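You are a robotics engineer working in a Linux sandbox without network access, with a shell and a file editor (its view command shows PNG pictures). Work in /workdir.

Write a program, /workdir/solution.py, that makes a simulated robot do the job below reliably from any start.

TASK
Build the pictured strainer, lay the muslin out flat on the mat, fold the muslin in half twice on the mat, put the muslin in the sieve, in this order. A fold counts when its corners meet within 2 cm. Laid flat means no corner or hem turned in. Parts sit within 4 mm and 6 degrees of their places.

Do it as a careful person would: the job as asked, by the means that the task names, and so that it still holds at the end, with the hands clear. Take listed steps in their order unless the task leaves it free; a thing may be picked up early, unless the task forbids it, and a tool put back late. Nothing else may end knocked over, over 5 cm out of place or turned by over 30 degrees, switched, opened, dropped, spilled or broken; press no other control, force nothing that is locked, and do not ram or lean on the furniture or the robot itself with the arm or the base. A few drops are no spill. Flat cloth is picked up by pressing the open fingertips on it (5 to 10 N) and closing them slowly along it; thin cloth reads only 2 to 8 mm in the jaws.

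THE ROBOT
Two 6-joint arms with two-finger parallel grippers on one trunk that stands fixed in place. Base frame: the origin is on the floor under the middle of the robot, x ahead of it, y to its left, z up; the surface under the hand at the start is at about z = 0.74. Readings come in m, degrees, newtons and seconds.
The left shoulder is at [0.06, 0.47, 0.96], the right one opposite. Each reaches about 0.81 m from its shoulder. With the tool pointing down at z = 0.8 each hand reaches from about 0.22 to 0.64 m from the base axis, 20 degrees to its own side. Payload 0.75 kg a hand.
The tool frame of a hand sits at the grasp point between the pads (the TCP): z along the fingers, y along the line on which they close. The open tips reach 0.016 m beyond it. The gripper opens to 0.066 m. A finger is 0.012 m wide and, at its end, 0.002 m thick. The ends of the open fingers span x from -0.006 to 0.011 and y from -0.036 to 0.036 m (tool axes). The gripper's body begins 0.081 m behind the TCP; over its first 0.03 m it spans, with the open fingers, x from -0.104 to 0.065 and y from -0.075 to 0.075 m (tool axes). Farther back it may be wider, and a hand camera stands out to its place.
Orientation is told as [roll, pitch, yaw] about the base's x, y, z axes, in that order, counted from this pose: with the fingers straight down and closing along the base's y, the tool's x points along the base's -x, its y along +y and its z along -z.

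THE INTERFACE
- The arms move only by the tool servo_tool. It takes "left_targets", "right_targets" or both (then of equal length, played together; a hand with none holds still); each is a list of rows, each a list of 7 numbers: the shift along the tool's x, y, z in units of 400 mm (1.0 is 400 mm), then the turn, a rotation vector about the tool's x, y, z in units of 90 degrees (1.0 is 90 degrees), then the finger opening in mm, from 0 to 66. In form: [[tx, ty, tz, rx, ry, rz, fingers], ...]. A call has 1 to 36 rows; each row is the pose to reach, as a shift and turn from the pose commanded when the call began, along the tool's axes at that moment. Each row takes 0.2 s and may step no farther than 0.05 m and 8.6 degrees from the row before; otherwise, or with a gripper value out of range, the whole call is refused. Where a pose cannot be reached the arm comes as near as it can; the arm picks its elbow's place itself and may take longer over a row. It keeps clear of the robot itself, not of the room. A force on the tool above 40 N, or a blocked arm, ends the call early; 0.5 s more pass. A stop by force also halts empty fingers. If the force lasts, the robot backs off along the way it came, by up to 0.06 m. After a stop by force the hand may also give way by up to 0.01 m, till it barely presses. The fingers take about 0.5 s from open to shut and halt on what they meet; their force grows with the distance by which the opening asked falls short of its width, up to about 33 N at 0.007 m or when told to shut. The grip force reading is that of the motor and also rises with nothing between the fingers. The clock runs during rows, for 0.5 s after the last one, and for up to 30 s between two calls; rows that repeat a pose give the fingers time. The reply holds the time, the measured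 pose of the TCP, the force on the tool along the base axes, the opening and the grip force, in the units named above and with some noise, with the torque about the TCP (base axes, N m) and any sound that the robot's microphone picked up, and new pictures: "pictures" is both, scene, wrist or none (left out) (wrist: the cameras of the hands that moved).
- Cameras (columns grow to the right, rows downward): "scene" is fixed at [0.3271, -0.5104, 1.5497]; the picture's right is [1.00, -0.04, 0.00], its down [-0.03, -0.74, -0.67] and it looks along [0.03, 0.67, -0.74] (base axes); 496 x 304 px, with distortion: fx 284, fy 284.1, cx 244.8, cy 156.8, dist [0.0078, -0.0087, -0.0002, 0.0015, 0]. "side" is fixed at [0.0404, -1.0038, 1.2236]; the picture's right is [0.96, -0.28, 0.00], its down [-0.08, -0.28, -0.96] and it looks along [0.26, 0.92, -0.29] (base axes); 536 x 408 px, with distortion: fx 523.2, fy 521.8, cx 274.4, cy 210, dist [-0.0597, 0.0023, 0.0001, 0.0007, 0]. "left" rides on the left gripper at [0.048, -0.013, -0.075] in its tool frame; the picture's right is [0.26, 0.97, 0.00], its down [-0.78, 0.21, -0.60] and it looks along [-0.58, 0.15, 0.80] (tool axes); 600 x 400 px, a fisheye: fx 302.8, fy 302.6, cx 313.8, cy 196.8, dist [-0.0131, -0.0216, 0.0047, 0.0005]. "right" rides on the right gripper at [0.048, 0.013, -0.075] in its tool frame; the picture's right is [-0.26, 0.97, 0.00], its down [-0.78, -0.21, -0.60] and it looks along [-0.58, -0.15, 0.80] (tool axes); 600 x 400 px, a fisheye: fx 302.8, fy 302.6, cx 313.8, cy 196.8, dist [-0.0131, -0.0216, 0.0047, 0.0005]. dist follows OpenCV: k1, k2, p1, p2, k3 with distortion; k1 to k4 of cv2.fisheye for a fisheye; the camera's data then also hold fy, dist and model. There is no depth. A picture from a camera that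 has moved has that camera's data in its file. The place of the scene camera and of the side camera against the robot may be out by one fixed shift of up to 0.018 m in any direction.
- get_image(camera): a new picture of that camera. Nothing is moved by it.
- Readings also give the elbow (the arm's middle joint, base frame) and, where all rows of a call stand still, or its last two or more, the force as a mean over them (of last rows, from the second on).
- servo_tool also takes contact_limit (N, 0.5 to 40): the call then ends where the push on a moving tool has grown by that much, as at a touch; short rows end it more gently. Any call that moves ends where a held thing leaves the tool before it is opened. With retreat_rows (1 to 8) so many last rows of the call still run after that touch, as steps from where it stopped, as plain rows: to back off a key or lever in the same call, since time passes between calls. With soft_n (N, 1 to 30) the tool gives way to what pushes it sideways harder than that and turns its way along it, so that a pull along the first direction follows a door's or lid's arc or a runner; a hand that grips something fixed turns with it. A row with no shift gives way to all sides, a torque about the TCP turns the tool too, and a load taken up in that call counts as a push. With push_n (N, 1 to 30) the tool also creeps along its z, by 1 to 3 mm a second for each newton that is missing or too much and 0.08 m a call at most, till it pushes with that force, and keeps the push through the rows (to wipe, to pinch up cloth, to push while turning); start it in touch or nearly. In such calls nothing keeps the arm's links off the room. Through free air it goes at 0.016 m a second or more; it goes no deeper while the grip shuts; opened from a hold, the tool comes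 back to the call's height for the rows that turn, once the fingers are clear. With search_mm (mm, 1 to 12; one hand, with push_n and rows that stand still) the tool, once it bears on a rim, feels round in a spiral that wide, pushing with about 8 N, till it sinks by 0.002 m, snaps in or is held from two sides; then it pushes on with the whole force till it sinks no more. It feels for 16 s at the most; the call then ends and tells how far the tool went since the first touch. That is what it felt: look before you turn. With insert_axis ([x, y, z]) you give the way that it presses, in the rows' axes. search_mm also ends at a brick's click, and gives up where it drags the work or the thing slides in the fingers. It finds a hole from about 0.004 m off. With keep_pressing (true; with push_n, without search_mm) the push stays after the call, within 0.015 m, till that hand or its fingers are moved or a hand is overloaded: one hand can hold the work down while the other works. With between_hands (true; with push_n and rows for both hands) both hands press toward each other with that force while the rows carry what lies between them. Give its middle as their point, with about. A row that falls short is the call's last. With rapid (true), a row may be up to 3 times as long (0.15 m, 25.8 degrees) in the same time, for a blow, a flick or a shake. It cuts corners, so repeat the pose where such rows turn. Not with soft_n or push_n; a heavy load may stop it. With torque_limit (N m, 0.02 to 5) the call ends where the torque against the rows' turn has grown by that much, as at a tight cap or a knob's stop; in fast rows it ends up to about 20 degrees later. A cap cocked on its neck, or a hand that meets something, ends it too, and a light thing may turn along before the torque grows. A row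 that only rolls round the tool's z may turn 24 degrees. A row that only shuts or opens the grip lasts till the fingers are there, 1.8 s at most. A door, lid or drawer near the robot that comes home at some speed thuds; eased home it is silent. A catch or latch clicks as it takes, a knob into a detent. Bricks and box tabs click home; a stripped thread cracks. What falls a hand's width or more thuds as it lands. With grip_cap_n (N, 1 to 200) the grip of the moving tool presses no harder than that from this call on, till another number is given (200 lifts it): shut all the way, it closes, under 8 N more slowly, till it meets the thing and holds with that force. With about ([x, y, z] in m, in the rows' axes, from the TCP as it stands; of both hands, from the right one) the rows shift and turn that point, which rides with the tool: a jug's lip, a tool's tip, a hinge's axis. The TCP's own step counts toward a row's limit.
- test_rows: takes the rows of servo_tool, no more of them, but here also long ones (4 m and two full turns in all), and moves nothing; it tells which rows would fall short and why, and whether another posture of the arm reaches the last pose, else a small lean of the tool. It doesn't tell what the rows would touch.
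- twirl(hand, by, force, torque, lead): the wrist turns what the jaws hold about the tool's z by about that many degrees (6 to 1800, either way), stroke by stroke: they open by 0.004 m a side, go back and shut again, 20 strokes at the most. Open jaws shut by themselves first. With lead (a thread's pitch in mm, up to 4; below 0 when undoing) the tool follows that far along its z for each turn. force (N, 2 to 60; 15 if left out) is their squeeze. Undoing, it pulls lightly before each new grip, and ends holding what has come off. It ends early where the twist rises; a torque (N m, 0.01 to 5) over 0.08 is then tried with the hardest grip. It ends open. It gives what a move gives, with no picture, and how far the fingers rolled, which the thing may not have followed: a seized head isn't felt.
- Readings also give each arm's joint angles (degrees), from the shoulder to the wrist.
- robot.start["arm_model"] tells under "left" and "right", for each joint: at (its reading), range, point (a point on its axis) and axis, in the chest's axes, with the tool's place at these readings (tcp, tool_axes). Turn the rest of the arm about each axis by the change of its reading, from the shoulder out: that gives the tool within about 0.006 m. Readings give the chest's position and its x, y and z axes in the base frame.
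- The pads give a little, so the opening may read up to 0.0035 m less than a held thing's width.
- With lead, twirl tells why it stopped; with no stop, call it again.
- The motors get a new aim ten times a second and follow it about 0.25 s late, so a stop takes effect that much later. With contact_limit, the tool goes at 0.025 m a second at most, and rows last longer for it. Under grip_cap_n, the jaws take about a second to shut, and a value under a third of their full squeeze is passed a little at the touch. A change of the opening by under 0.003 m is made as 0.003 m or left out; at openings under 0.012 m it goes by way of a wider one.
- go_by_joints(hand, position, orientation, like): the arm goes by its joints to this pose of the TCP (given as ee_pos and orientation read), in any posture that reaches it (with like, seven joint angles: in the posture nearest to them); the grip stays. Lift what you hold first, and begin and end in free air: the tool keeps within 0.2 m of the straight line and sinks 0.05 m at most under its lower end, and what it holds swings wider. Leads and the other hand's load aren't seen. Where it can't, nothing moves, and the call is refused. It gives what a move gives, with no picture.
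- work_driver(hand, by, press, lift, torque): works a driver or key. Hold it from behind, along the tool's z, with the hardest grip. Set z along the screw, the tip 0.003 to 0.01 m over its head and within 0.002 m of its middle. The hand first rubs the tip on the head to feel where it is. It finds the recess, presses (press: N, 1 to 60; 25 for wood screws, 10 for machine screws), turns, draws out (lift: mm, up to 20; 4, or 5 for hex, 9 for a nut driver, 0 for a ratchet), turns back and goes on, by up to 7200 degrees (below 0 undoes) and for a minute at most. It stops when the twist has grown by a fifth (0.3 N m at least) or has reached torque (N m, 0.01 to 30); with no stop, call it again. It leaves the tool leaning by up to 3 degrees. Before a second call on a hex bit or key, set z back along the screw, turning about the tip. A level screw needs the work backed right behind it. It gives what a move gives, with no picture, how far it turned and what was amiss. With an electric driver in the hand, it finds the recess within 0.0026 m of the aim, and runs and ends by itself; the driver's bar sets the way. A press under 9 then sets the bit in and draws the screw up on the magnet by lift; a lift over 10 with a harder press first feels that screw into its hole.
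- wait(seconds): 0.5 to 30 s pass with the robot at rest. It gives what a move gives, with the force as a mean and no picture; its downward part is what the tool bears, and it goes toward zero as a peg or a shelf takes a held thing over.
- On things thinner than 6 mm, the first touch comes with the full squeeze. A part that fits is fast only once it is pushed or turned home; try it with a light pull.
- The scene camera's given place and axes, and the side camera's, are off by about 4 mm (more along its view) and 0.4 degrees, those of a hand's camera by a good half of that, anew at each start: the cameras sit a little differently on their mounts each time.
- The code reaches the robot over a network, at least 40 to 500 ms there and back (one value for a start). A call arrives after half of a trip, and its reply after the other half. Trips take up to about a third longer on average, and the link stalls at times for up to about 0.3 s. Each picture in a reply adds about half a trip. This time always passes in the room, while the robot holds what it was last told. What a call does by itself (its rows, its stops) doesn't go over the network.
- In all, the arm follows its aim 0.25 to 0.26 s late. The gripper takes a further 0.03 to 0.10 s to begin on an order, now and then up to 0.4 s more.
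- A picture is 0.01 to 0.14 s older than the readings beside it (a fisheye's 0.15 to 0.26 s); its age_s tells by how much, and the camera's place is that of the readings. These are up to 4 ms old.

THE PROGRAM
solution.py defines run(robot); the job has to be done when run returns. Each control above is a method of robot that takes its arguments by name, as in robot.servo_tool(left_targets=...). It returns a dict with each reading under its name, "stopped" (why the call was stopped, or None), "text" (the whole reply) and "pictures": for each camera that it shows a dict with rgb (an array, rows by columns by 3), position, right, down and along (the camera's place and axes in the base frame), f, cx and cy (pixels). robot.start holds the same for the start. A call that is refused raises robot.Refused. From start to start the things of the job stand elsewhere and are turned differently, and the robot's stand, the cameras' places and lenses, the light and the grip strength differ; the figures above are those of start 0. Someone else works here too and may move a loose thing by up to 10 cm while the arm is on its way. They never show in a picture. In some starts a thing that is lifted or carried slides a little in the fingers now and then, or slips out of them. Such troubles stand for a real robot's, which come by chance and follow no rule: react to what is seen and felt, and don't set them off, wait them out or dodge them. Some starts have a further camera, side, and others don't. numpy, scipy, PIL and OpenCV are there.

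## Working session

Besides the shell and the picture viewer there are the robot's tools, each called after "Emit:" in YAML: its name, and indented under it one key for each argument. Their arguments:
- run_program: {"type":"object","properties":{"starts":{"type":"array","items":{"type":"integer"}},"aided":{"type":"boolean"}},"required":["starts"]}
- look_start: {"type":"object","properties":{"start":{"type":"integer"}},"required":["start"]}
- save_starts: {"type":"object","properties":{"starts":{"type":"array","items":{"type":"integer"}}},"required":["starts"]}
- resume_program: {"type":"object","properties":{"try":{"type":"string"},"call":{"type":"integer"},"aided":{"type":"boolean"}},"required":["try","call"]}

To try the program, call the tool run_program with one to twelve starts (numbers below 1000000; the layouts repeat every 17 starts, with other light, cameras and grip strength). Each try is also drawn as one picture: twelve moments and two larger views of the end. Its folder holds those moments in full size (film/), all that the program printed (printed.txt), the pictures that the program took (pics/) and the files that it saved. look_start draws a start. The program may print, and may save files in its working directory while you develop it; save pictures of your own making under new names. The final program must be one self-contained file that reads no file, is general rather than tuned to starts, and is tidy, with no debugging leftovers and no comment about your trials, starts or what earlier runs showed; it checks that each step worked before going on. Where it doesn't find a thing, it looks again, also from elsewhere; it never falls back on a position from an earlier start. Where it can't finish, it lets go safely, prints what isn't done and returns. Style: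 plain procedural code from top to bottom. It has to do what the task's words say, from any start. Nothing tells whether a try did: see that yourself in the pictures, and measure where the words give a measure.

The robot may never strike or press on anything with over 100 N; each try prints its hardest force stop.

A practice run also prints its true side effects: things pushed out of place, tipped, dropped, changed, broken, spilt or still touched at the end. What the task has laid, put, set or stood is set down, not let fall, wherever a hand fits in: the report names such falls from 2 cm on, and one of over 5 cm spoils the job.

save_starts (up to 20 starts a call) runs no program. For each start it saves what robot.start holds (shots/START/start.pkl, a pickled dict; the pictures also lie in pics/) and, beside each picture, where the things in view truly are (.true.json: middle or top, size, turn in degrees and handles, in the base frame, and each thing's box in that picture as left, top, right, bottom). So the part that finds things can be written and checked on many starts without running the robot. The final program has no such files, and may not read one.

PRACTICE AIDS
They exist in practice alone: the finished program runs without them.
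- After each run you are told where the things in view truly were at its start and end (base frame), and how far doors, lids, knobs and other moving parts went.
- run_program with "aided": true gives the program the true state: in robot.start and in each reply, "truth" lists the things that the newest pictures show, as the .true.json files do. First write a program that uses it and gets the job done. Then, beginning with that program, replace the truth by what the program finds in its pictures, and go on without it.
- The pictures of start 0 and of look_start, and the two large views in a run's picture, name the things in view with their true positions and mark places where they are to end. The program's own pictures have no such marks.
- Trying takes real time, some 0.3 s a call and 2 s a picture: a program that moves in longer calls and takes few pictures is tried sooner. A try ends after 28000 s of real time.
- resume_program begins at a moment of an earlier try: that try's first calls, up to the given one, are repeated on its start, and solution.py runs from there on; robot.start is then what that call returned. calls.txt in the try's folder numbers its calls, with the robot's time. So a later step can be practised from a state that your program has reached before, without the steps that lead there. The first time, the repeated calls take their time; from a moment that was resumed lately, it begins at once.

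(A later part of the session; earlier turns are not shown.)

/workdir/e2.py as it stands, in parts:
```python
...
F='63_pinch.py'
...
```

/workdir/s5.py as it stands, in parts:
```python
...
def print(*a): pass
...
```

```bash
cd /workdir && cat m1.py | head -30; python3 m1.py 039 20:1:9 25:1:7 27:5:5 && echo ok; grep -E "plan |lifted \[|stretch|drag |cloth (hanging|down)" runs/039_start22/log.txt | sed -n '/H/,$p' | head -0; grep -nE "\] (plan|lifted|stretch|drag|seen)|cloth (hanging|down)" runs/039_start22/log.txt | cut -c1-200 | sed -n 28,50p
```

```text
"""montage of overhead views at each look, true corners marked: m1.py RUN START:first:count ..."""
import sys
from rp import *
import re,ast
run=sys.argv[1];ims=[]
for spec in sys.argv[2:]:
    k,a,n=map(int,spec.split(':'));d=f'runs/{run}_start{k}';s,L=load(d);cks=sorted(glob.glob(d+'/ck_*.pkl'))
    for f in cks[a:a+n]:
        c=int(f[-7:-4]);w=pickle.load(open(f,'rb'));V=[]
        j=max(i for i in range(c) if any(h in L[i][2].get('pictures',{}) for h in HANDS));r=L[j][2];take_readings(w,r)
        for h in HANDS:
            if h in r['pictures']: V.append(make_view(w,h,r['pictures'][h]))
        v=V[-1];v['camera']=camera_pose(w,v);t=[t for t in r['truth'] if t['name']=='muslin'][0];m=np.array(t['centre']);N=290;S=.37
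        g=np.stack(np.meshgrid(np.linspace(S/2,-S/2,N),np.linspace(S/2,-S/2,N),indexing='ij'),-1);P=np.concatenate([g+m[:2],np.full((N,N,1),.746)],-1)
        uv=pixels(v,P.reshape(-1,3)).reshape(N,N,2).astype(np.float32);im=cv2.remap(v['rgb'],uv[...,0],uv[...,1],cv2.INTER_CUBIC).astype(float)
        hi=np.percentile(im[...,0],97);im=np.ascontiguousarray((255*np.clip((im/hi),0,1.03)**3/1.1).astype(np.uint8))
        for i,p in enumerate(t['own_corners']):
            u=((m[:2]+S/2-p[:2])/S*N).astype(int)[::-1];cv2.drawMarker(im,tuple(map(int,u)),(255,0,255),cv2.MARKER_TILTED_CROSS,6);cv2.putText(im,'%d:%d'%(i,p[2]*1e3-744),(int(u[0])+4,int(u[1])-3),0,.38,(255,60,0),1)
        ims.append(label(im,f'{k} c{c}'))
save('v/m.png',grid(ims,6))
ok
87:[ 76 220.6] stretch 0.2191 10.6 0.002 0.0014
88:[ 76 220.6] drag 0.07
89:[ 76 220.6]   cloth hanging [[0.535, 0.169, 0.816], [0.58, -0.054, 0.787], [0.567, -0.078, 1.014], [0.523, 0.139, 1.009]] 0.15 1.024 [0.229 0.229 0.221 0.196]
90:[ 77 226.8]   cloth down [[0.484, 0.159, 0.751], [0.537, -0.076, 0.757], [0.305, -0.117, 0.753], [0.254, 0.095, 0.75]] 0.95 0.76 [0.241 0.236 0.218 0.239]
94:[ 81 239.5] seen 1.017 0.0121 [0.2284 0.2448 0.2508 0.2437] gaps [3. 5. 0. 0.] 0
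103:[ 87 258.6] seen 1.016 0.0158 [0.2257 0.2446 0.2519 0.2446] gaps [3. 4. 0. 0.] 0
106:[ 87 258.6] plan 8.3 True -1.0 -1.5
112:[ 92 273.0] lifted [0.0017, 0.001]
114:[ 94 279.8] stretch 0.2204 -0.0 0.0014 0.001
115:[ 95 281.5] stretch 0.2302 4.3 0.0014 0.001
116:[ 96 283.4] stretch 0.2338 14.6 0.0014 0.001
117:[ 96 283.4] drag 0.0
118:[ 96 283.4]   cloth hanging [[0.588, -0.065, 0.788], [0.569, -0.085, 1.016], [0.527, 0.143, 1.017], [0.522, 0.163, 0.808]] 0.14 1.022 [0.23  0.232 0.21  0.238]
119:[ 97 288.9]   cloth down [[0.578, -0.083, 0.747], [0.346, -0.117, 0.754], [0.307, 0.105, 0.754], [0.531, 0.155, 0.741]] 0.98 0.757 [0.235 0.225 0.23  0.243]
123:[101 301.3] seen 1.057 0.0041 [0.2454 0.2476 0.2498 0.2441] gaps [0. 1. 0. 2.] 0
126:[101 301.3] plan 8.5 True 1.0 -0.0
132:[106 316.1] lifted [0.002, 0.0017]
134:[108 322.4] stretch 0.2291 2.6 0.002 0.0017
135:[109 324.1] stretch 0.2409 4.8 0.002 0.0017
137:[110 326.0] stretch 0.2614 -1.6 0.002 0.0007
138:[110 326.0] drag 0.0
139:[110 326.0]   cloth hanging [[0.285, 0.036, 0.799], [0.19, 0.129, 0.741], [0.152, 0.185, 0.835], [0.226, 0.112, 1.014]] 0.18 1.023 [0.145 0.116 0.207 0.236]
140:[111 331.8]   cloth down [[0.252, 0.072, 0.745], [0.191, 0.122, 0.741], [0.246, 0.095, 0.766], [0.453, 0.121, 0.755]] 0.45 0.772 [0.079 0.066 0.209 0.207]
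```

View /workdir/v/m.png

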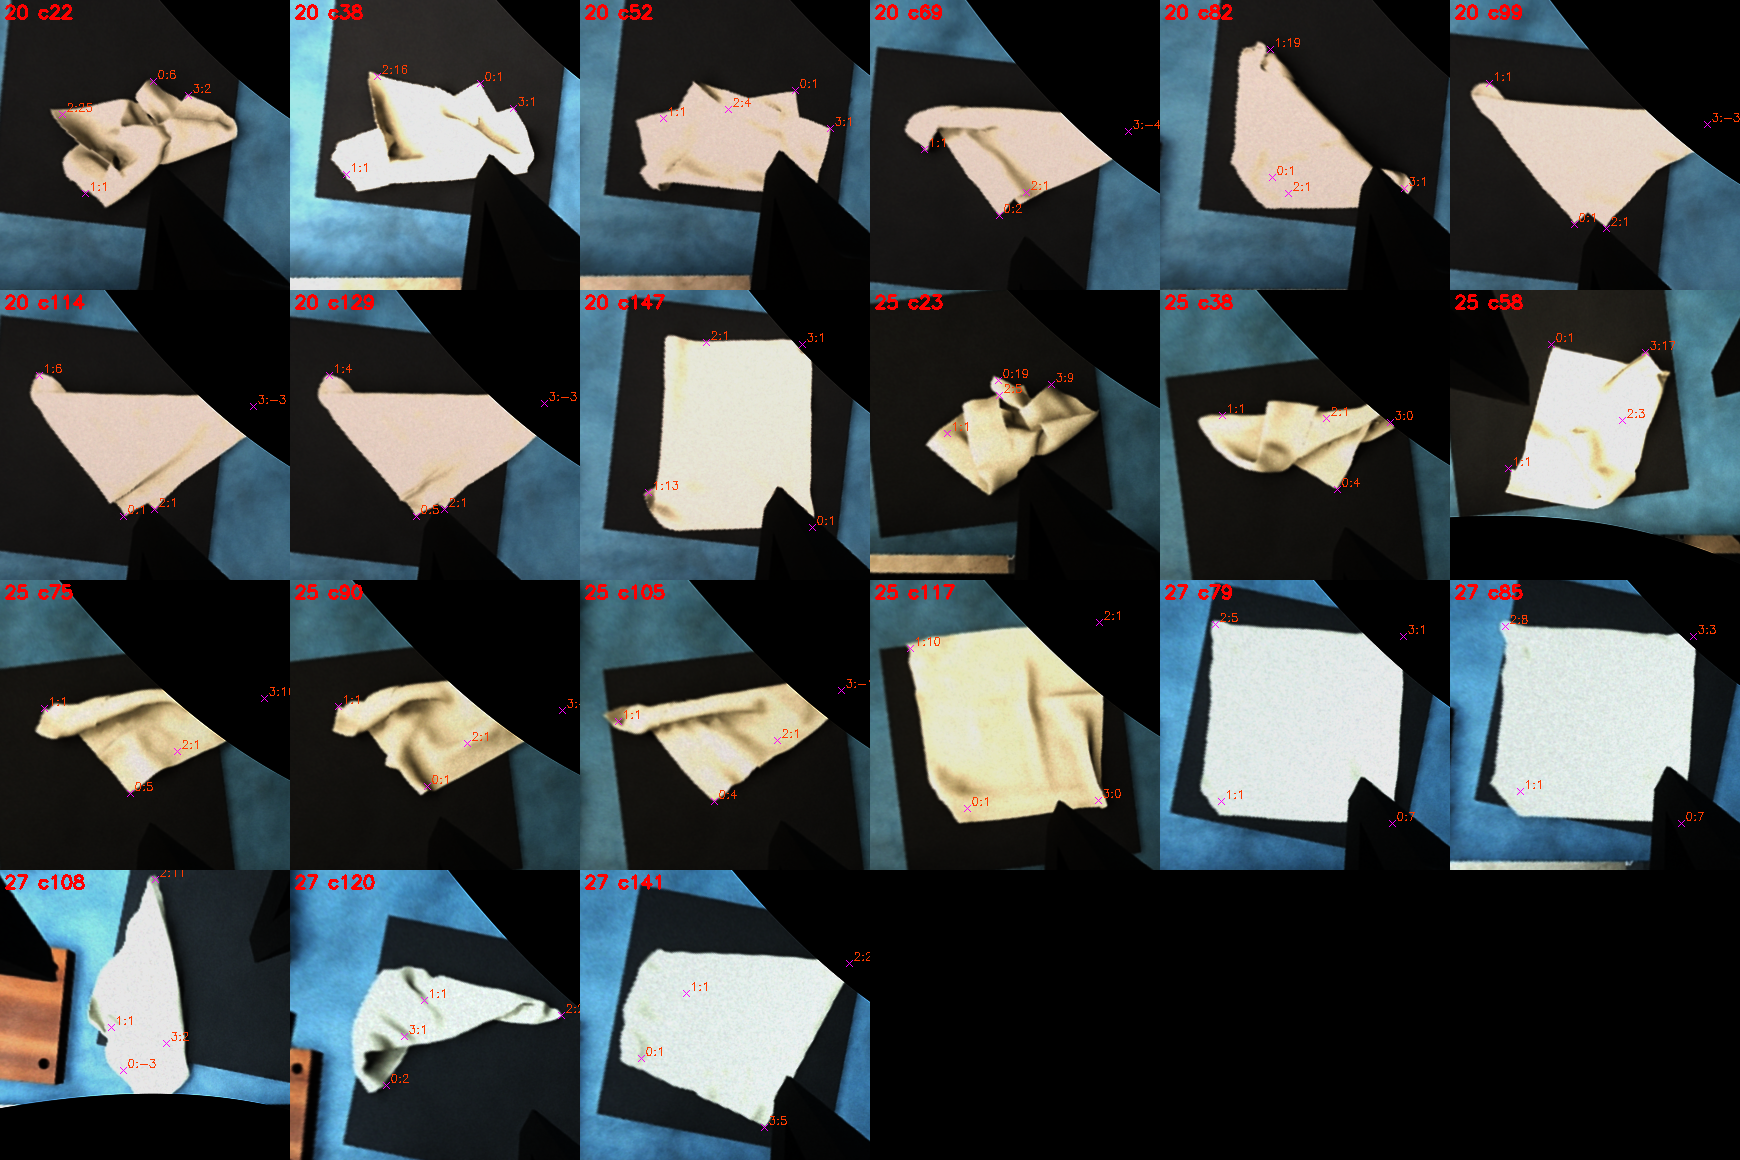

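```bash
cd /workdir && grep -E "\] (plan|pressed|shut|lifted|stretch|seen)" runs/039_start20/log.txt | cut -c1-170 | tail -52 | head -44; echo; grep -E "\] (plan|pressed|shut|lifted|seen)" runs/039_start25/log.txt | cut -c1-170 | sed -n 20,38p
```

```text
[ 72 243.5] pressed right (-0.007, 0.021, 0.021) [-0.0146  1.7421 -0.0014] [ 0.8 -0.4  6.5] [3. 0. 4.]
[ 73 246.4] shut left 0.0022 [-1.8358  2.1706  2.4909] [-3.8  5.9  2.5]
[ 73 246.4] shut right 0.002 [ 1.4697 -2.2997  0.3223] [ 2.1 -0.3 10.1]
[ 74 248.7] lifted [0.0022, 0.0019]
[ 76 254.9] stretch 0.1653 3.7 0.0022 0.0019
[ 77 256.9] stretch 0.171 12.0 0.0022 0.0019
[ 82 281.9] seen 0.443 0.0152 [0.174  0.3132 0.1706 0.0835] gaps [103.  41.  52.  94.] 0
[ 82 281.9] plan 3.3 True 1.0 0.6
[ 85 293.7] pressed left (-0.007, 0.021, 0.021) [ 0.6486 -0.4121  0.5291] [ 4.4 -2.9  9.4] [ -2.   3. -63.]
[ 85 293.7] pressed right (-0.007, 0.021, 0.021) [ 0.2641  1.619  -0.0221] [0.7 1.7 4.9] [  3.  -1. -17.]
[ 86 296.7] shut left 0.0015 [3.4437 3.1651 0.9616] [2.5 0.5 7. ]
[ 86 296.7] shut right 0.0024 [-1.8838 -5.359  -0.0241] [-3.  -6.2  8.2]
[ 87 299.1] lifted [0.0015, 0.0021]
[ 89 305.2] stretch 0.2381 2.3 0.0015 0.0021
[ 90 307.1] stretch 0.2513 3.1 0.0015 0.0021
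[ 91 309.1] stretch 0.2656 2.8 0.0015 0.0022
[ 92 311.1] stretch 0.2794 2.9 0.0015 0.0023
[ 93 313.0] stretch 0.2905 5.9 0.0016 0.0024
[ 94 315.0] stretch 0.3029 7.5 0.0016 0.0024
[ 99 333.2] seen 0.479 1.0 [0.1965 0.3347 0.1533 0.0815] gaps [96. 43. 62. 90.] 0
[ 99 333.2] plan 2.3 True -1.0 0.8
[102 344.0] pressed left (-0.007, 0.021, 0.021) [0.7753 0.3599 0.9296] [ 6.7 -4.2 12.3] [ -3.   2. -28.]
[102 344.0] pressed right (0.006, 0.048, 0.027) [0.7354 1.0167 0.7963] [1.8 3.  5.4] [  0.  -0. 106.]
[103 346.9] shut left 0.0 [5.7651 9.5519 1.0352] [4.2 1.2 7.3]
[103 346.9] shut right 0.0018 [ 0.5194 -1.4112  0.5641] [ 0.4 -0.5  3.4]
[104 349.6] lifted [0.0, 0.0018]
[107 355.4] pressed left (-0.009, 0.035, 0.035) [ 1.1129 -0.4784  1.2884] [ 5.2 -4.4 12.5] [ -3.   2. -28.]
[108 358.5] shut left 0.0 [0.7407 4.2376 1.2565] [-5.3  4.8  1.7]
[109 360.9] lifted [0.0]
[114 375.5] seen 0.501 0.0228 [0.201  0.3359 0.1748 0.0807] gaps [107.  39.  41.  90.] 0
[114 375.5] plan 2.5 True -1.0 -0.7
[117 385.9] pressed left (-0.007, 0.021, 0.021) [ 0.5527  0.3971 -1.2259] [ 2.4 -3.8 12.8] [  -2.   -3. -123.]
[117 385.9] pressed right (0.006, 0.048, 0.027) [2.5737 2.2994 4.4389] [-0.3 -0.5 10.2] [ 0. -0. 34.]
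[118 388.9] shut left 0.0018 [-3.3898  2.9868 -0.8938] [-2.9  2.9  6.9]
[118 388.9] shut right 0.0 [-4.0596 -2.8707  0.9054] [-2.8 -1.9  0.3]
[119 391.2] lifted [0.0018, 0.0]
[122 396.8] pressed right (-0.001, 0.055, 0.027) [1.3404 1.1542 4.6635] [-0.3 -0.3  7. ] [ 0. -0. 34.]
[123 400.6] shut right 0.0 [-0.8701  0.3856  5.2518] [0.1 1.4 0.7]
[124 402.7] lifted [0.0]
[129 416.9] seen 0.505 0.0217 [0.1852 0.3345 0.1786 0.093 ] gaps [105.  44.  38.  89.] 0
[129 416.9] plan 2.3 True -1.0 0.8
[132 427.6] pressed left (0.006, 0.048, 0.027) [ 1.0357 -1.8314  1.44  ] [-3.3  2.8  7. ] [  0.  -0. -28.]
[132 427.6] pressed right (-0.007, 0.021, 0.021) [-0.3344  1.7961  0.7915] [1.4 1.7 7.5] [-0. -3. 84.]
[133 430.6] shut left 0.0029 [-1.7056 -1.4622  1.0459] [ 3.2 -4.   4.9]

[ 47 153.9] shut right 0.001 [ 0.5372 -0.9237  0.7966] [ 3.6  4.4 11.5]
[ 48 156.4] lifted [0.001]
[ 58 194.9] seen 0.475 0.0132 [0.1957 0.1461 0.1944 0.1397] gaps [81. 57. 59. 50.] 16
[ 58 194.9] plan 1.8 False 1.0 -0.7
[ 61 205.8] pressed left (-0.007, 0.021, 0.021) [ 0.8297 -0.2189  0.2867] [ 0.2 -1.8  6.6] [-3. -1. 20.]
[ 61 205.8] pressed right (-0.007, 0.021, 0.021) [-0.2076 -1.2675  0.3754] [ 2.   3.  11.4] [ 1.  3. 66.]
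[ 62 208.8] shut left 0.0024 [-0.749   3.6794  0.8003] [-1.2  4.6  9.3]
[ 62 208.8] shut right 0.0019 [ 4.9197 -3.9229  0.8612] [3.9 0.9 9.3]
[ 63 211.1] lifted [0.0022, 0.0019]
[ 75 245.9] seen 0.379 0.0436 [0.1382 0.0734 0.3693 0.2187] gaps [ 73.  82. 113.  46.] 0
[ 75 245.9] plan 2.1 False -1.0 -0.5
[ 78 256.8] pressed left (0.006, 0.048, 0.027) [ 2.0263 -0.4499  1.0677] [ 2.1 -0.6  5.6] [   0.   -0. -122.]
[ 78 256.8] pressed right (-0.007, 0.021, 0.021) [ 1.7477 -0.023   0.3661] [2.2 1.5 6.2] [ 3.  1. 12.]
[ 79 259.8] shut left 0.002 [-0.7251  0.4294  0.862 ] [-1.8  1.7  4.6]
[ 79 259.8] shut right 0.0 [ 2.1958 -6.8476  0.4894] [-0.3 -1.9  5.2]
[ 80 262.2] lifted [0.002, 0.0]
[ 83 267.7] pressed right (-0.009, 0.035, 0.035) [-0.4774 -1.2755  0.9448] [ 2.9  1.5 10. ] [ 3.  1. 12.]
[ 84 270.6] shut right 0.0 [ 2.2855 -7.5464  0.8872] [-1.2 -3.1  6.8]
[ 85 272.9] lifted [0.0]
```

```bash
cd /workdir && cat > s9.py <<'E'
import re,glob,ast,numpy as np
def C(l): return np.array(ast.literal_eval(l[l.index('[['):l.index(']]')+2]))
for d in sorted(glob.glob('runs/0[23]*/log.txt')):
    L=open(d).read().split('\n');last=None
    for i,l in enumerate(L):
        if 'cloth seen' in l and '[[' in l: last=C(l)
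        if 'fold plan' in l and last is not None and np.linalg.norm(last[0]-last[2])>.3 and np.linalg.norm(last[1]-last[3])>.3:
            nx=[x for x in L[i:i+60] if 'cloth' in x and '[[' in x and 'pinched' not in x]
            if len(nx)<3 or 'hanging' not in nx[0]: continue
            h,c=C(nx[0]),C(nx[2]);way=(c-h).mean(0);way[2]=0;way/=np.linalg.norm(way)
            P=[(0,1),(2,3)] if np.linalg.norm(c[0]-c[1])<np.linalg.norm(c[1]-c[2]) else [(1,2),(3,0)]
            ax=c[list(P[0])].mean(0)-c[list(P[1])].mean(0);ax[2]=0;ax/=np.linalg.norm(ax);n=np.cross([0,0,1],ax);n*=np.sign(n@way)
            out=[]
            for s,(a,b) in zip((1,-1),P):
                if (last[a]-last[b])@n>0: a,b=b,a
                e=(c[a]-c[b])*1e3;out.append('%4.0f%4.0f z%3.0f/%3.0f (was%3.0f/%3.0f)'%(-e@n,s*e@ax,c[a,2]*1e3-744,c[b,2]*1e3-744,last[a,2]*1e3-744,last[b,2]*1e3-744))
            print(d[5:-8].ljust(12),' | '.join(out),l[l.index('fold plan')+9:][:14],n.round(1)[:2])
E
python3 s9.py
```

```text
023_start0     -2  -7 z  3/  1 (was  1/  1) |    1  -5 z 10/  7 (was 10/  1)  [0.9 0.3]
023_start1      9  18 z 15/  3 (was  5/ 12) |    1  -4 z  2/  1 (was  1/  7)  [1. 0.]
023_start10    13   8 z  1/  3 (was  1/  1) |    0  -2 z  7/  1 (was  6/  5)  [ 1.  -0.2]
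023_start11    -0  10 z 17/  9 (was 10/  1) |   18  13 z  4/ 15 (was  5/  8)  [ 1. -0.]
023_start3     15  16 z 10/  1 (was  2/ 23) |    4   1 z 10/  8 (was  7/  1)  [ 1.  -0.1]
023_start4     11  15 z 10/  0 (was  7/ 25) |    2 -16 z  3/  8 (was  1/ -2)  [ 1.  -0.3]
023_start5     -1 -13 z  5/  1 (was  1/  6) |    9  10 z  9/  5 (was  1/  1)  [1.  0.3]
023_start6     -6   3 z  3/  1 (was -3/  4) |   -1 -10 z  3/  1 (was -3/  4)  [ 1. -0.]
023_start7      7  24 z  3/  3 (was  2/  1) |   27 -13 z  1/  1 (was  1/ 10)  [1.  0.1]
023_start8    -14  -9 z 22/  9 (was  8/  1) |   -2  -0 z  5/  1 (was  3/  6)  [1.  0.2]
023_start9     -2  -7 z  8/  3 (was  2/  3) |   14  -3 z  4/  0 (was  1/ 19)  [ 1.  -0.1]
026_start0      1  -6 z  2/  3 (was  1/  0) |    4  -0 z 14/  0 (was  3/ 15)  [1.  0.3]
026_start5     -6  -4 z 17/  1 (was 16/  7) |    2   2 z  1/  0 (was  1/  6)  [1.  0.3]
026_start6     -2   9 z  3/  1 (was -1/ 14) |    2  -6 z  3/  1 (was  2/  5)  [1.  0.1]
026_start7     15  17 z  5/  4 (was  5/ -1) |   11 -17 z  1/  7 (was  1/ -4)  [1. 0.]
026_start8      3 -16 z 17/  1 (was  7/ -3) |    0  -1 z 11/  1 (was  7/  8)  [1.  0.1]
026_start9      2 -21 z 11/  1 (was 10/  6) |  -19  15 z  2/ 10 (was  1/  1)  [ 1.  -0.2]
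029_start17     3  -3 z  8/  6 (was  4/  1) |   -8  -7 z  3/  4 (was  1/  1)  2.3 30.0 [ 0. [ 0.5 -0.9]
029_start19     1  -2 z  5/  1 (was  5/  6) |   -2  -3 z 11/  1 (was  5/  6)  1.68 30.0 [ 0 [ 0.5 -0.9]
029_start20    90 -45 z 13/  7 (was  8/  7) |    8 -15 z  1/  2 (was  1/  2)  1.94 30.0 [ 0 [ 0.6 -0.8]
029_start22    -0  -1 z 12/  1 (was 11/  2) |    6   0 z  2/  1 (was  4/  4)  2.27 30.0 [ 0 [ 0.5 -0.9]
029_start23   -25   7 z 16/  4 (was 14/  8) |    3 -13 z 11/  1 (was  1/  7)  1.65 40.0 [ 0 [ 0.7 -0.8]
029_start24   -25  13 z  5/  1 (was  5/  8) |    8 -14 z 11/  4 (was  5/ 13)  1.7 40.0 [ 0. [ 0.6 -0.8]
029_start25   -19  -2 z  4/  1 (was  2/  4) |   11   1 z 10/  9 (was  3/  1)  1.46 40.0 [ 0 [ 0.7 -0.7]
029_start26   -23  18 z  1/  1 (was  1/  9) |   13  -6 z  9/  7 (was  4/  1)  1.64 40.0 [ 0 [ 0.6 -0.8]
029_start28    11   7 z 12/  7 (was  1/  1) |   -2  -0 z 11/  1 (was 10/  7)  1.98 30.0 [ 0 [ 0.4 -0.9]
032_start5      2   8 z  5/  1 (was  6/  1) |   -6  -8 z  2/  1 (was  1/  1)  1.56 103.0 [- [-1.  -0.3]
035_start5     -6  12 z  8/  3 (was  6/  1) |   -6 -12 z  3/  0 (was  1/  1)  1.66 103.0 [- [-0.9 -0.3]
```

```bash
cd /workdir && cat > s10.py <<'E'
import re,glob,ast,numpy as np
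def C(l): return np.array(ast.literal_eval(l[l.index('[['):l.index(']]')+2]))
for d in sorted(glob.glob('runs/02[6-9]*/log.txt')+glob.glob('runs/03[0-8]*/log.txt')):
    L=open(d).read().split('\n');last=None
    for i,l in enumerate(L):
        if 'cloth seen' in l and '[[' in l: last=C(l)
        if ('end turn' in l or '] turn ' in l) and last is not None:
            D=np.linalg.norm(last[:,None]-last[None],axis=2)
            if np.sort(D[0])[1]>.04 or np.sort(D[2])[1]>.04: continue
            nx=[x for x in L[i:i+50] if ('cloth' in x and '[[' in x and 'pinched' not in x and 'lifted' not in x)]
            if len(nx)<2 or 'down' not in nx[0]: continue
            c=C(nx[0]);mv=np.argsort(-np.linalg.norm(c-last,axis=1));way=(c-last)[mv[:2]].mean(0);way[2]=0;way/=np.linalg.norm(way);F=np.array([way,np.cross([0,0,1],way),[0,0,1]]);o=last[mv[2:]].mean(0)*[1,1,0]+[0,0,.744]
            print(d[5:-8].ljust(12),l[l.index(']')+1:][:120])
            for x in nx[:4]:
                c=C(x);print('      ',x[x.index('cloth')+6:x.index('[[')].ljust(12),' | '.join('%4.0f%4.0f%3.0f'%tuple(F@(c[k]-o)*1e3) for k in mv),'spread %.0f'%(np.linalg.norm(c[:,None]-c[None],axis=2).max()*1e3))
                if 'seen' in x: break
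E
python3 s10.py | head -90
```

```text
029_start17   end turn left [0.522  0.0963 0.744 ] [ 0.3063 -0.0135  0.744 ] [ -6.   1. -63.] 0.88
       down          -23  32 41 |  -30  33 32 |    2 -11  1 |    1   9  3 spread 64
       seen           29  15 17 |   17  34 26 |    2 -11  1 |    2   9  3 spread 53
029_start22   end turn left [0.5078 0.0784 0.744 ] [ 0.286  -0.0403  0.744 ] [ -5.  -1. -62.] 0.88
       down          -35  18 30 |  -59  12 20 |   -4  -6  3 |   -0   2  1 spread 62
       seen          -18  18 11 |  -42  13 18 |   -4  -6  4 |   -0   2  1 spread 46
029_start24   end turn left [0.3128 0.0074 0.744 ] [0.4857 0.1583 0.744 ] [ -8.  -7. -49.] 0.88
       down          -54 -24 25 |  -59  -2 15 |  -20  23  6 |    9 -12  3 spread 70
       seen          -30 -28 26 |  -54  -1 13 |  -21  22  6 |    9 -12  3 spread 65
029_start25   end turn left [ 0.2831 -0.0065  0.744 ] [0.4537 0.1447 0.744 ] [  2.  -3. -48.] 0.88
       down           -9  -4 25 |  -27   0 30 |   14   6  1 |  -11  -7  1 spread 50
       seen           -4  -1 23 |   -8  -0 37 |   13   7  1 |  -11  -7  1 spread 42
029_start26   end turn left [0.5079 0.1589 0.744 ] [0.3031 0.0079 0.744 ] [ -1.   1. -54.] 0.88
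       down          -37  19 32 |  -33  -7 34 |    3   8  1 |   -9 -11  1 spread 52
       seen           -8  10  5 |   -3 -10  4 |    5   9  1 |   -9 -11  1 spread 25
```

```bash
cd /workdir && for k in 21 22 23 26 28; do echo "== $k"; grep -E "F2 (seen|probed|pinched|hanging|end)|PROBE|SIEVE" runs/039_start$k/log.txt | cut -c12-150 | awk '/PROBE/&&!n{print p; n=1} {p=$0} n{print}' | head -11; done; sed -n 1,60p src/45_map.py
```

```text
== 21
 F2 seen      U2   0   0  4 | U1 -53 -37 18 | L1 -84 -29 12 | spread 90 planar 89
 PROBE 0.07 [ 46.8615 -53.2004   3.9846] [-2.4  3.3  4.7] 0.072
 PROBE 0.04 [ 27.5449 -31.2902   3.5457] [-4.1  3.5  3.2] 0.048
 PROBE 0.02 [ 14.7201 -16.9619   2.9634] [-0.8  0.9  0.5] 0.032
 PROBE 0.01 [ 8.3263 -8.4512  2.303 ] [-2.3  1.9  6.2] 0.024
 PROBE -0.015 [-8.1693 10.0755  0.7571] [-2.3  2.8  8.7] 0.005
 F2 probed    U2   0   0  3 | U1 -50 -36 18 | L1 -85 -27 13 | spread 89 planar 89
 F2 pinched   U2   1   0  4 | U1 -49 -35 21 | L1 -77 -27 39 | spread 89 planar 82
 F2 hanging   U2  -1   4 82 | U1   6   8 71 | L1   6  36 89 | spread 37 planar 36
 SIEVE True
 F2 end       U2   6   7  1 | U1  33  14  1 | L1  16  34  6 | spread 38 planar 38
== 22
 F2 seen      U2  -8   3  7 | U1  -3   5 16 | L1 -17  -1 14 | spread 21 planar 17
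 PROBE 0.07 [43.79   55.0923  2.4032] [0.5 0.9 4.9] 0.074
 PROBE 0.04 [26.3587 32.7964  2.62  ] [0.2 0.1 4.8] 0.055
 PROBE 0.02 [14.1018 16.8099  2.6455] [ 1.9  0.6 12.3] 0.04
 PROBE 0.01 [6.9318 9.1242 2.5191] [-0.2 -0.1  8.1] 0.032
 PROBE -0.015 [ -8.3267 -11.2403  -0.4688] [-1.3 -1.6 12.4] 0.013
 F2 probed    U2  -8   3  7 | U1  -3   2 14 | L1 -16  -5 12 | spread 20 planar 17
 F2 pinched   U2  -4   3  7 | U1   1   3 15 | L1 -13  -5 12 | spread 18 planar 17
 F2 hanging   U2  46 -28 17 | U1  66 -27  1 | L1   5  14 88 | spread 114 planar 74
 SIEVE True
 F2 end       U2  37 -33 21 | U1  45 -18 -3 | L1 -14   8  6 | spread 67 planar 65
== 23
 F2 seen      U2   4 -30  9 | U1  10 -22 35 | L1 -31 -14 17 | spread 45 planar 41
 PROBE 0.07 [ 43.4015 -56.5208   4.2349] [0.5 1.1 2.2] 0.069
 PROBE 0.04 [ 24.4359 -32.7763   5.723 ] [ 0.8 -2.5  9.7] 0.046
 PROBE 0.02 [ 12.9836 -16.0158   4.0125] [-0.5  1.9  6.6] 0.03
 PROBE 0.01 [ 6.4231 -8.1418  3.6834] [-0.9  2.   4.3] 0.022
 PROBE -0.015 [-9.3807 11.262   0.6661] [-0.4 -0.1  7.9] 0.002
 F2 probed    U2   4 -33  5 | U1  20 -21  9 | L1 -32 -12 24 | spread 54 planar 52
 F2 pinched   U2   4 -31  8 | U1  20 -18 12 | L1 -34 -11 24 | spread 55 planar 54
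 F2 hanging   U2 -80 -16  1 | U1  55 -99 18 | L1  40 -11106 | spread 160 planar 159
 SIEVE True
 F2 end       U2 -94 -19  1 | U1  40-108 12 | L1 -23 -18 30 | spread 161 planar 161
== 26
 F2 seen      U2 -12   3  5 | U1  -4  11  9 | L1  -7  17  8 | spread 19 planar 18
 PROBE 0.07 [56.912  41.8813  2.0688] [0.1 0.5 4.8] 0.069
 PROBE 0.04 [32.0522 24.7665  2.6421] [0.7 0.8 4. ] 0.049
 PROBE 0.02 [16.2669 12.0887  2.3246] [1.1 1.1 6.9] 0.035
 PROBE 0.01 [8.0291 6.627  1.7127] [0.4 1.  8.8] 0.028
 PROBE -0.015 [-11.1002  -8.6357  -0.2077] [1.5 2.1 7.4] 0.01
 F2 probed    U2 -11   3  5 | U1  -4  12  6 | L1  -7  17  6 | spread 19 planar 18
 F2 pinched   U2 -14   4  5 | U1  -9  16  7 | L1 -15  18  6 | spread 24 planar 23
 F2 hanging   U2   6   1 77 | U1  19  20 90 | L1  31  12 95 | spread 44 planar 34
 SIEVE True
 F2 end       U2  -7  -1  8 | U1 -15  27  1 | L1 -18  24  2 | spread 30 planar 30
== 28
 F2 seen      U2   8  17  2 | U1   9  15  3 | L1  -5  18  7 | spread 20 planar 18
 PROBE 0.07 [47.3965 52.4629  3.3832] [ 0.5 -0.4  5.8] 0.058
 PROBE 0.04 [28.8875 30.2953  2.7854] [-0.5  0.2  7.4] 0.037
 PROBE 0.02 [15.9406 16.3833  2.9694] [-1.2 -1.6  7.8] 0.023
 PROBE 0.01 [8.9577 8.9619 2.8958] [0.5 0.4 7.3] 0.016
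 PROBE -0.015 [ -8.5343 -10.7899   0.2281] [-2.3 -2.   9.3] -0.001
 F2 probed    U2   8  18  3 | U1  10  18  4 | L1  -4  18  7 | spread 21 planar 20
 F2 pinched   U2   8  17  3 | U1   9  17  4 | L1  -6  17  6 | spread 19 planar 19
 F2 hanging   U2  15  13 70 | U1  16   8 67 | L1  21  11 85 | spread 25 planar 23
 SIEVE True
 F2 end       U2  20  10  1 | U1  30   5  1 | L1  18  10  6 | spread 30 planar 30


# ---------------------------------------------------------------- the table from above
# A map is an array over the table: its rows run along x and its columns along y.

CELL = 0.0015
MAP_START, MAP_END = np.array([0.18, -0.48]), np.array([0.78, 0.86])
MAP_XY = np.stack(np.meshgrid(*map(np.arange, MAP_START, MAP_END, [CELL, CELL]), indexing="ij"), -1)


def overhead(view, z):
    """The view's colours laid on the map at height z, and which cells it sees."""
    coarse = MAP_START + CELL * (np.stack(np.indices(-(-np.array(MAP_XY.shape[:2]) // 4)), -1) * 4 + 1.5)
    local = apply(inv(view["camera"]), np.dstack([coarse, np.full(coarse.shape[:2], z)]))
    uv = cv2.resize(project(view, local), None, fx=4, fy=4)[:MAP_XY.shape[0], :MAP_XY.shape[1]]
    near = np.linalg.norm(MAP_XY - view["camera"][:2, 3], axis=2) < 2.0 * (view["camera"][2, 3] - z)
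    return sample(view["smooth"], uv), (sample(view["free"], uv, cv2.INTER_NEAREST) > 0) & near


def covered(T, half_x, half_y):
    """The cells inside a rectangle."""
    local = (MAP_XY - T[:2, 3]) @ T[:2, :2]
    return (np.abs(local[..., 0]) < half_x) & (np.abs(local[..., 1]) < half_y)


def tidy(mask, opening=2, closing=2):
    mask = cv2.morphologyEx(mask.astype(np.uint8), cv2.MORPH_OPEN, disc(opening))
    return cv2.morphologyEx(mask, cv2.MORPH_CLOSE, disc(closing))


def patches(mask):
    """The outlines of a map's patches, counter-clockwise and in metres, largest first, each with its area."""
    found = []
    for contour in cv2.findContours(mask.astype(np.uint8), cv2.RETR_EXTERNAL, cv2.CHAIN_APPROX_NONE)[0]:
        points = MAP_START + CELL * contour[:, 0, ::-1]
        area = cv2.contourArea(points.astype(np.float32), True)
        found.append((abs(area), points if area > 0 else points[::-1]))
    return sorted(found, key=lambda patch: -patch[0])


def without_surroundings(w, view, above=TABLE, spared=None):
    """A copy of the view with the other arm masked, and what stands higher than `above`."""
    view = dict(view, free=view["free"].copy(), camera=camera_pose(w, view))
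    to_camera = inv(view["camera"])
    for *middle, radius in view["other arm"]:
        hide(view, apply(to_camera, middle + 1.4 * radius * np.vstack([np.eye(3), -np.eye(3)])))
    for name, (top, half_x, half_y) in w["blocks"].items():
        if name != spared and top[2, 3] > above:
            corners = [[x, y, z] for x in (-half_x, half_x) for y in (-half_y, half_y) for z in (0, above - top[2, 3])]
            hide(view, apply(to_camera @ top, corners))
    return view
```

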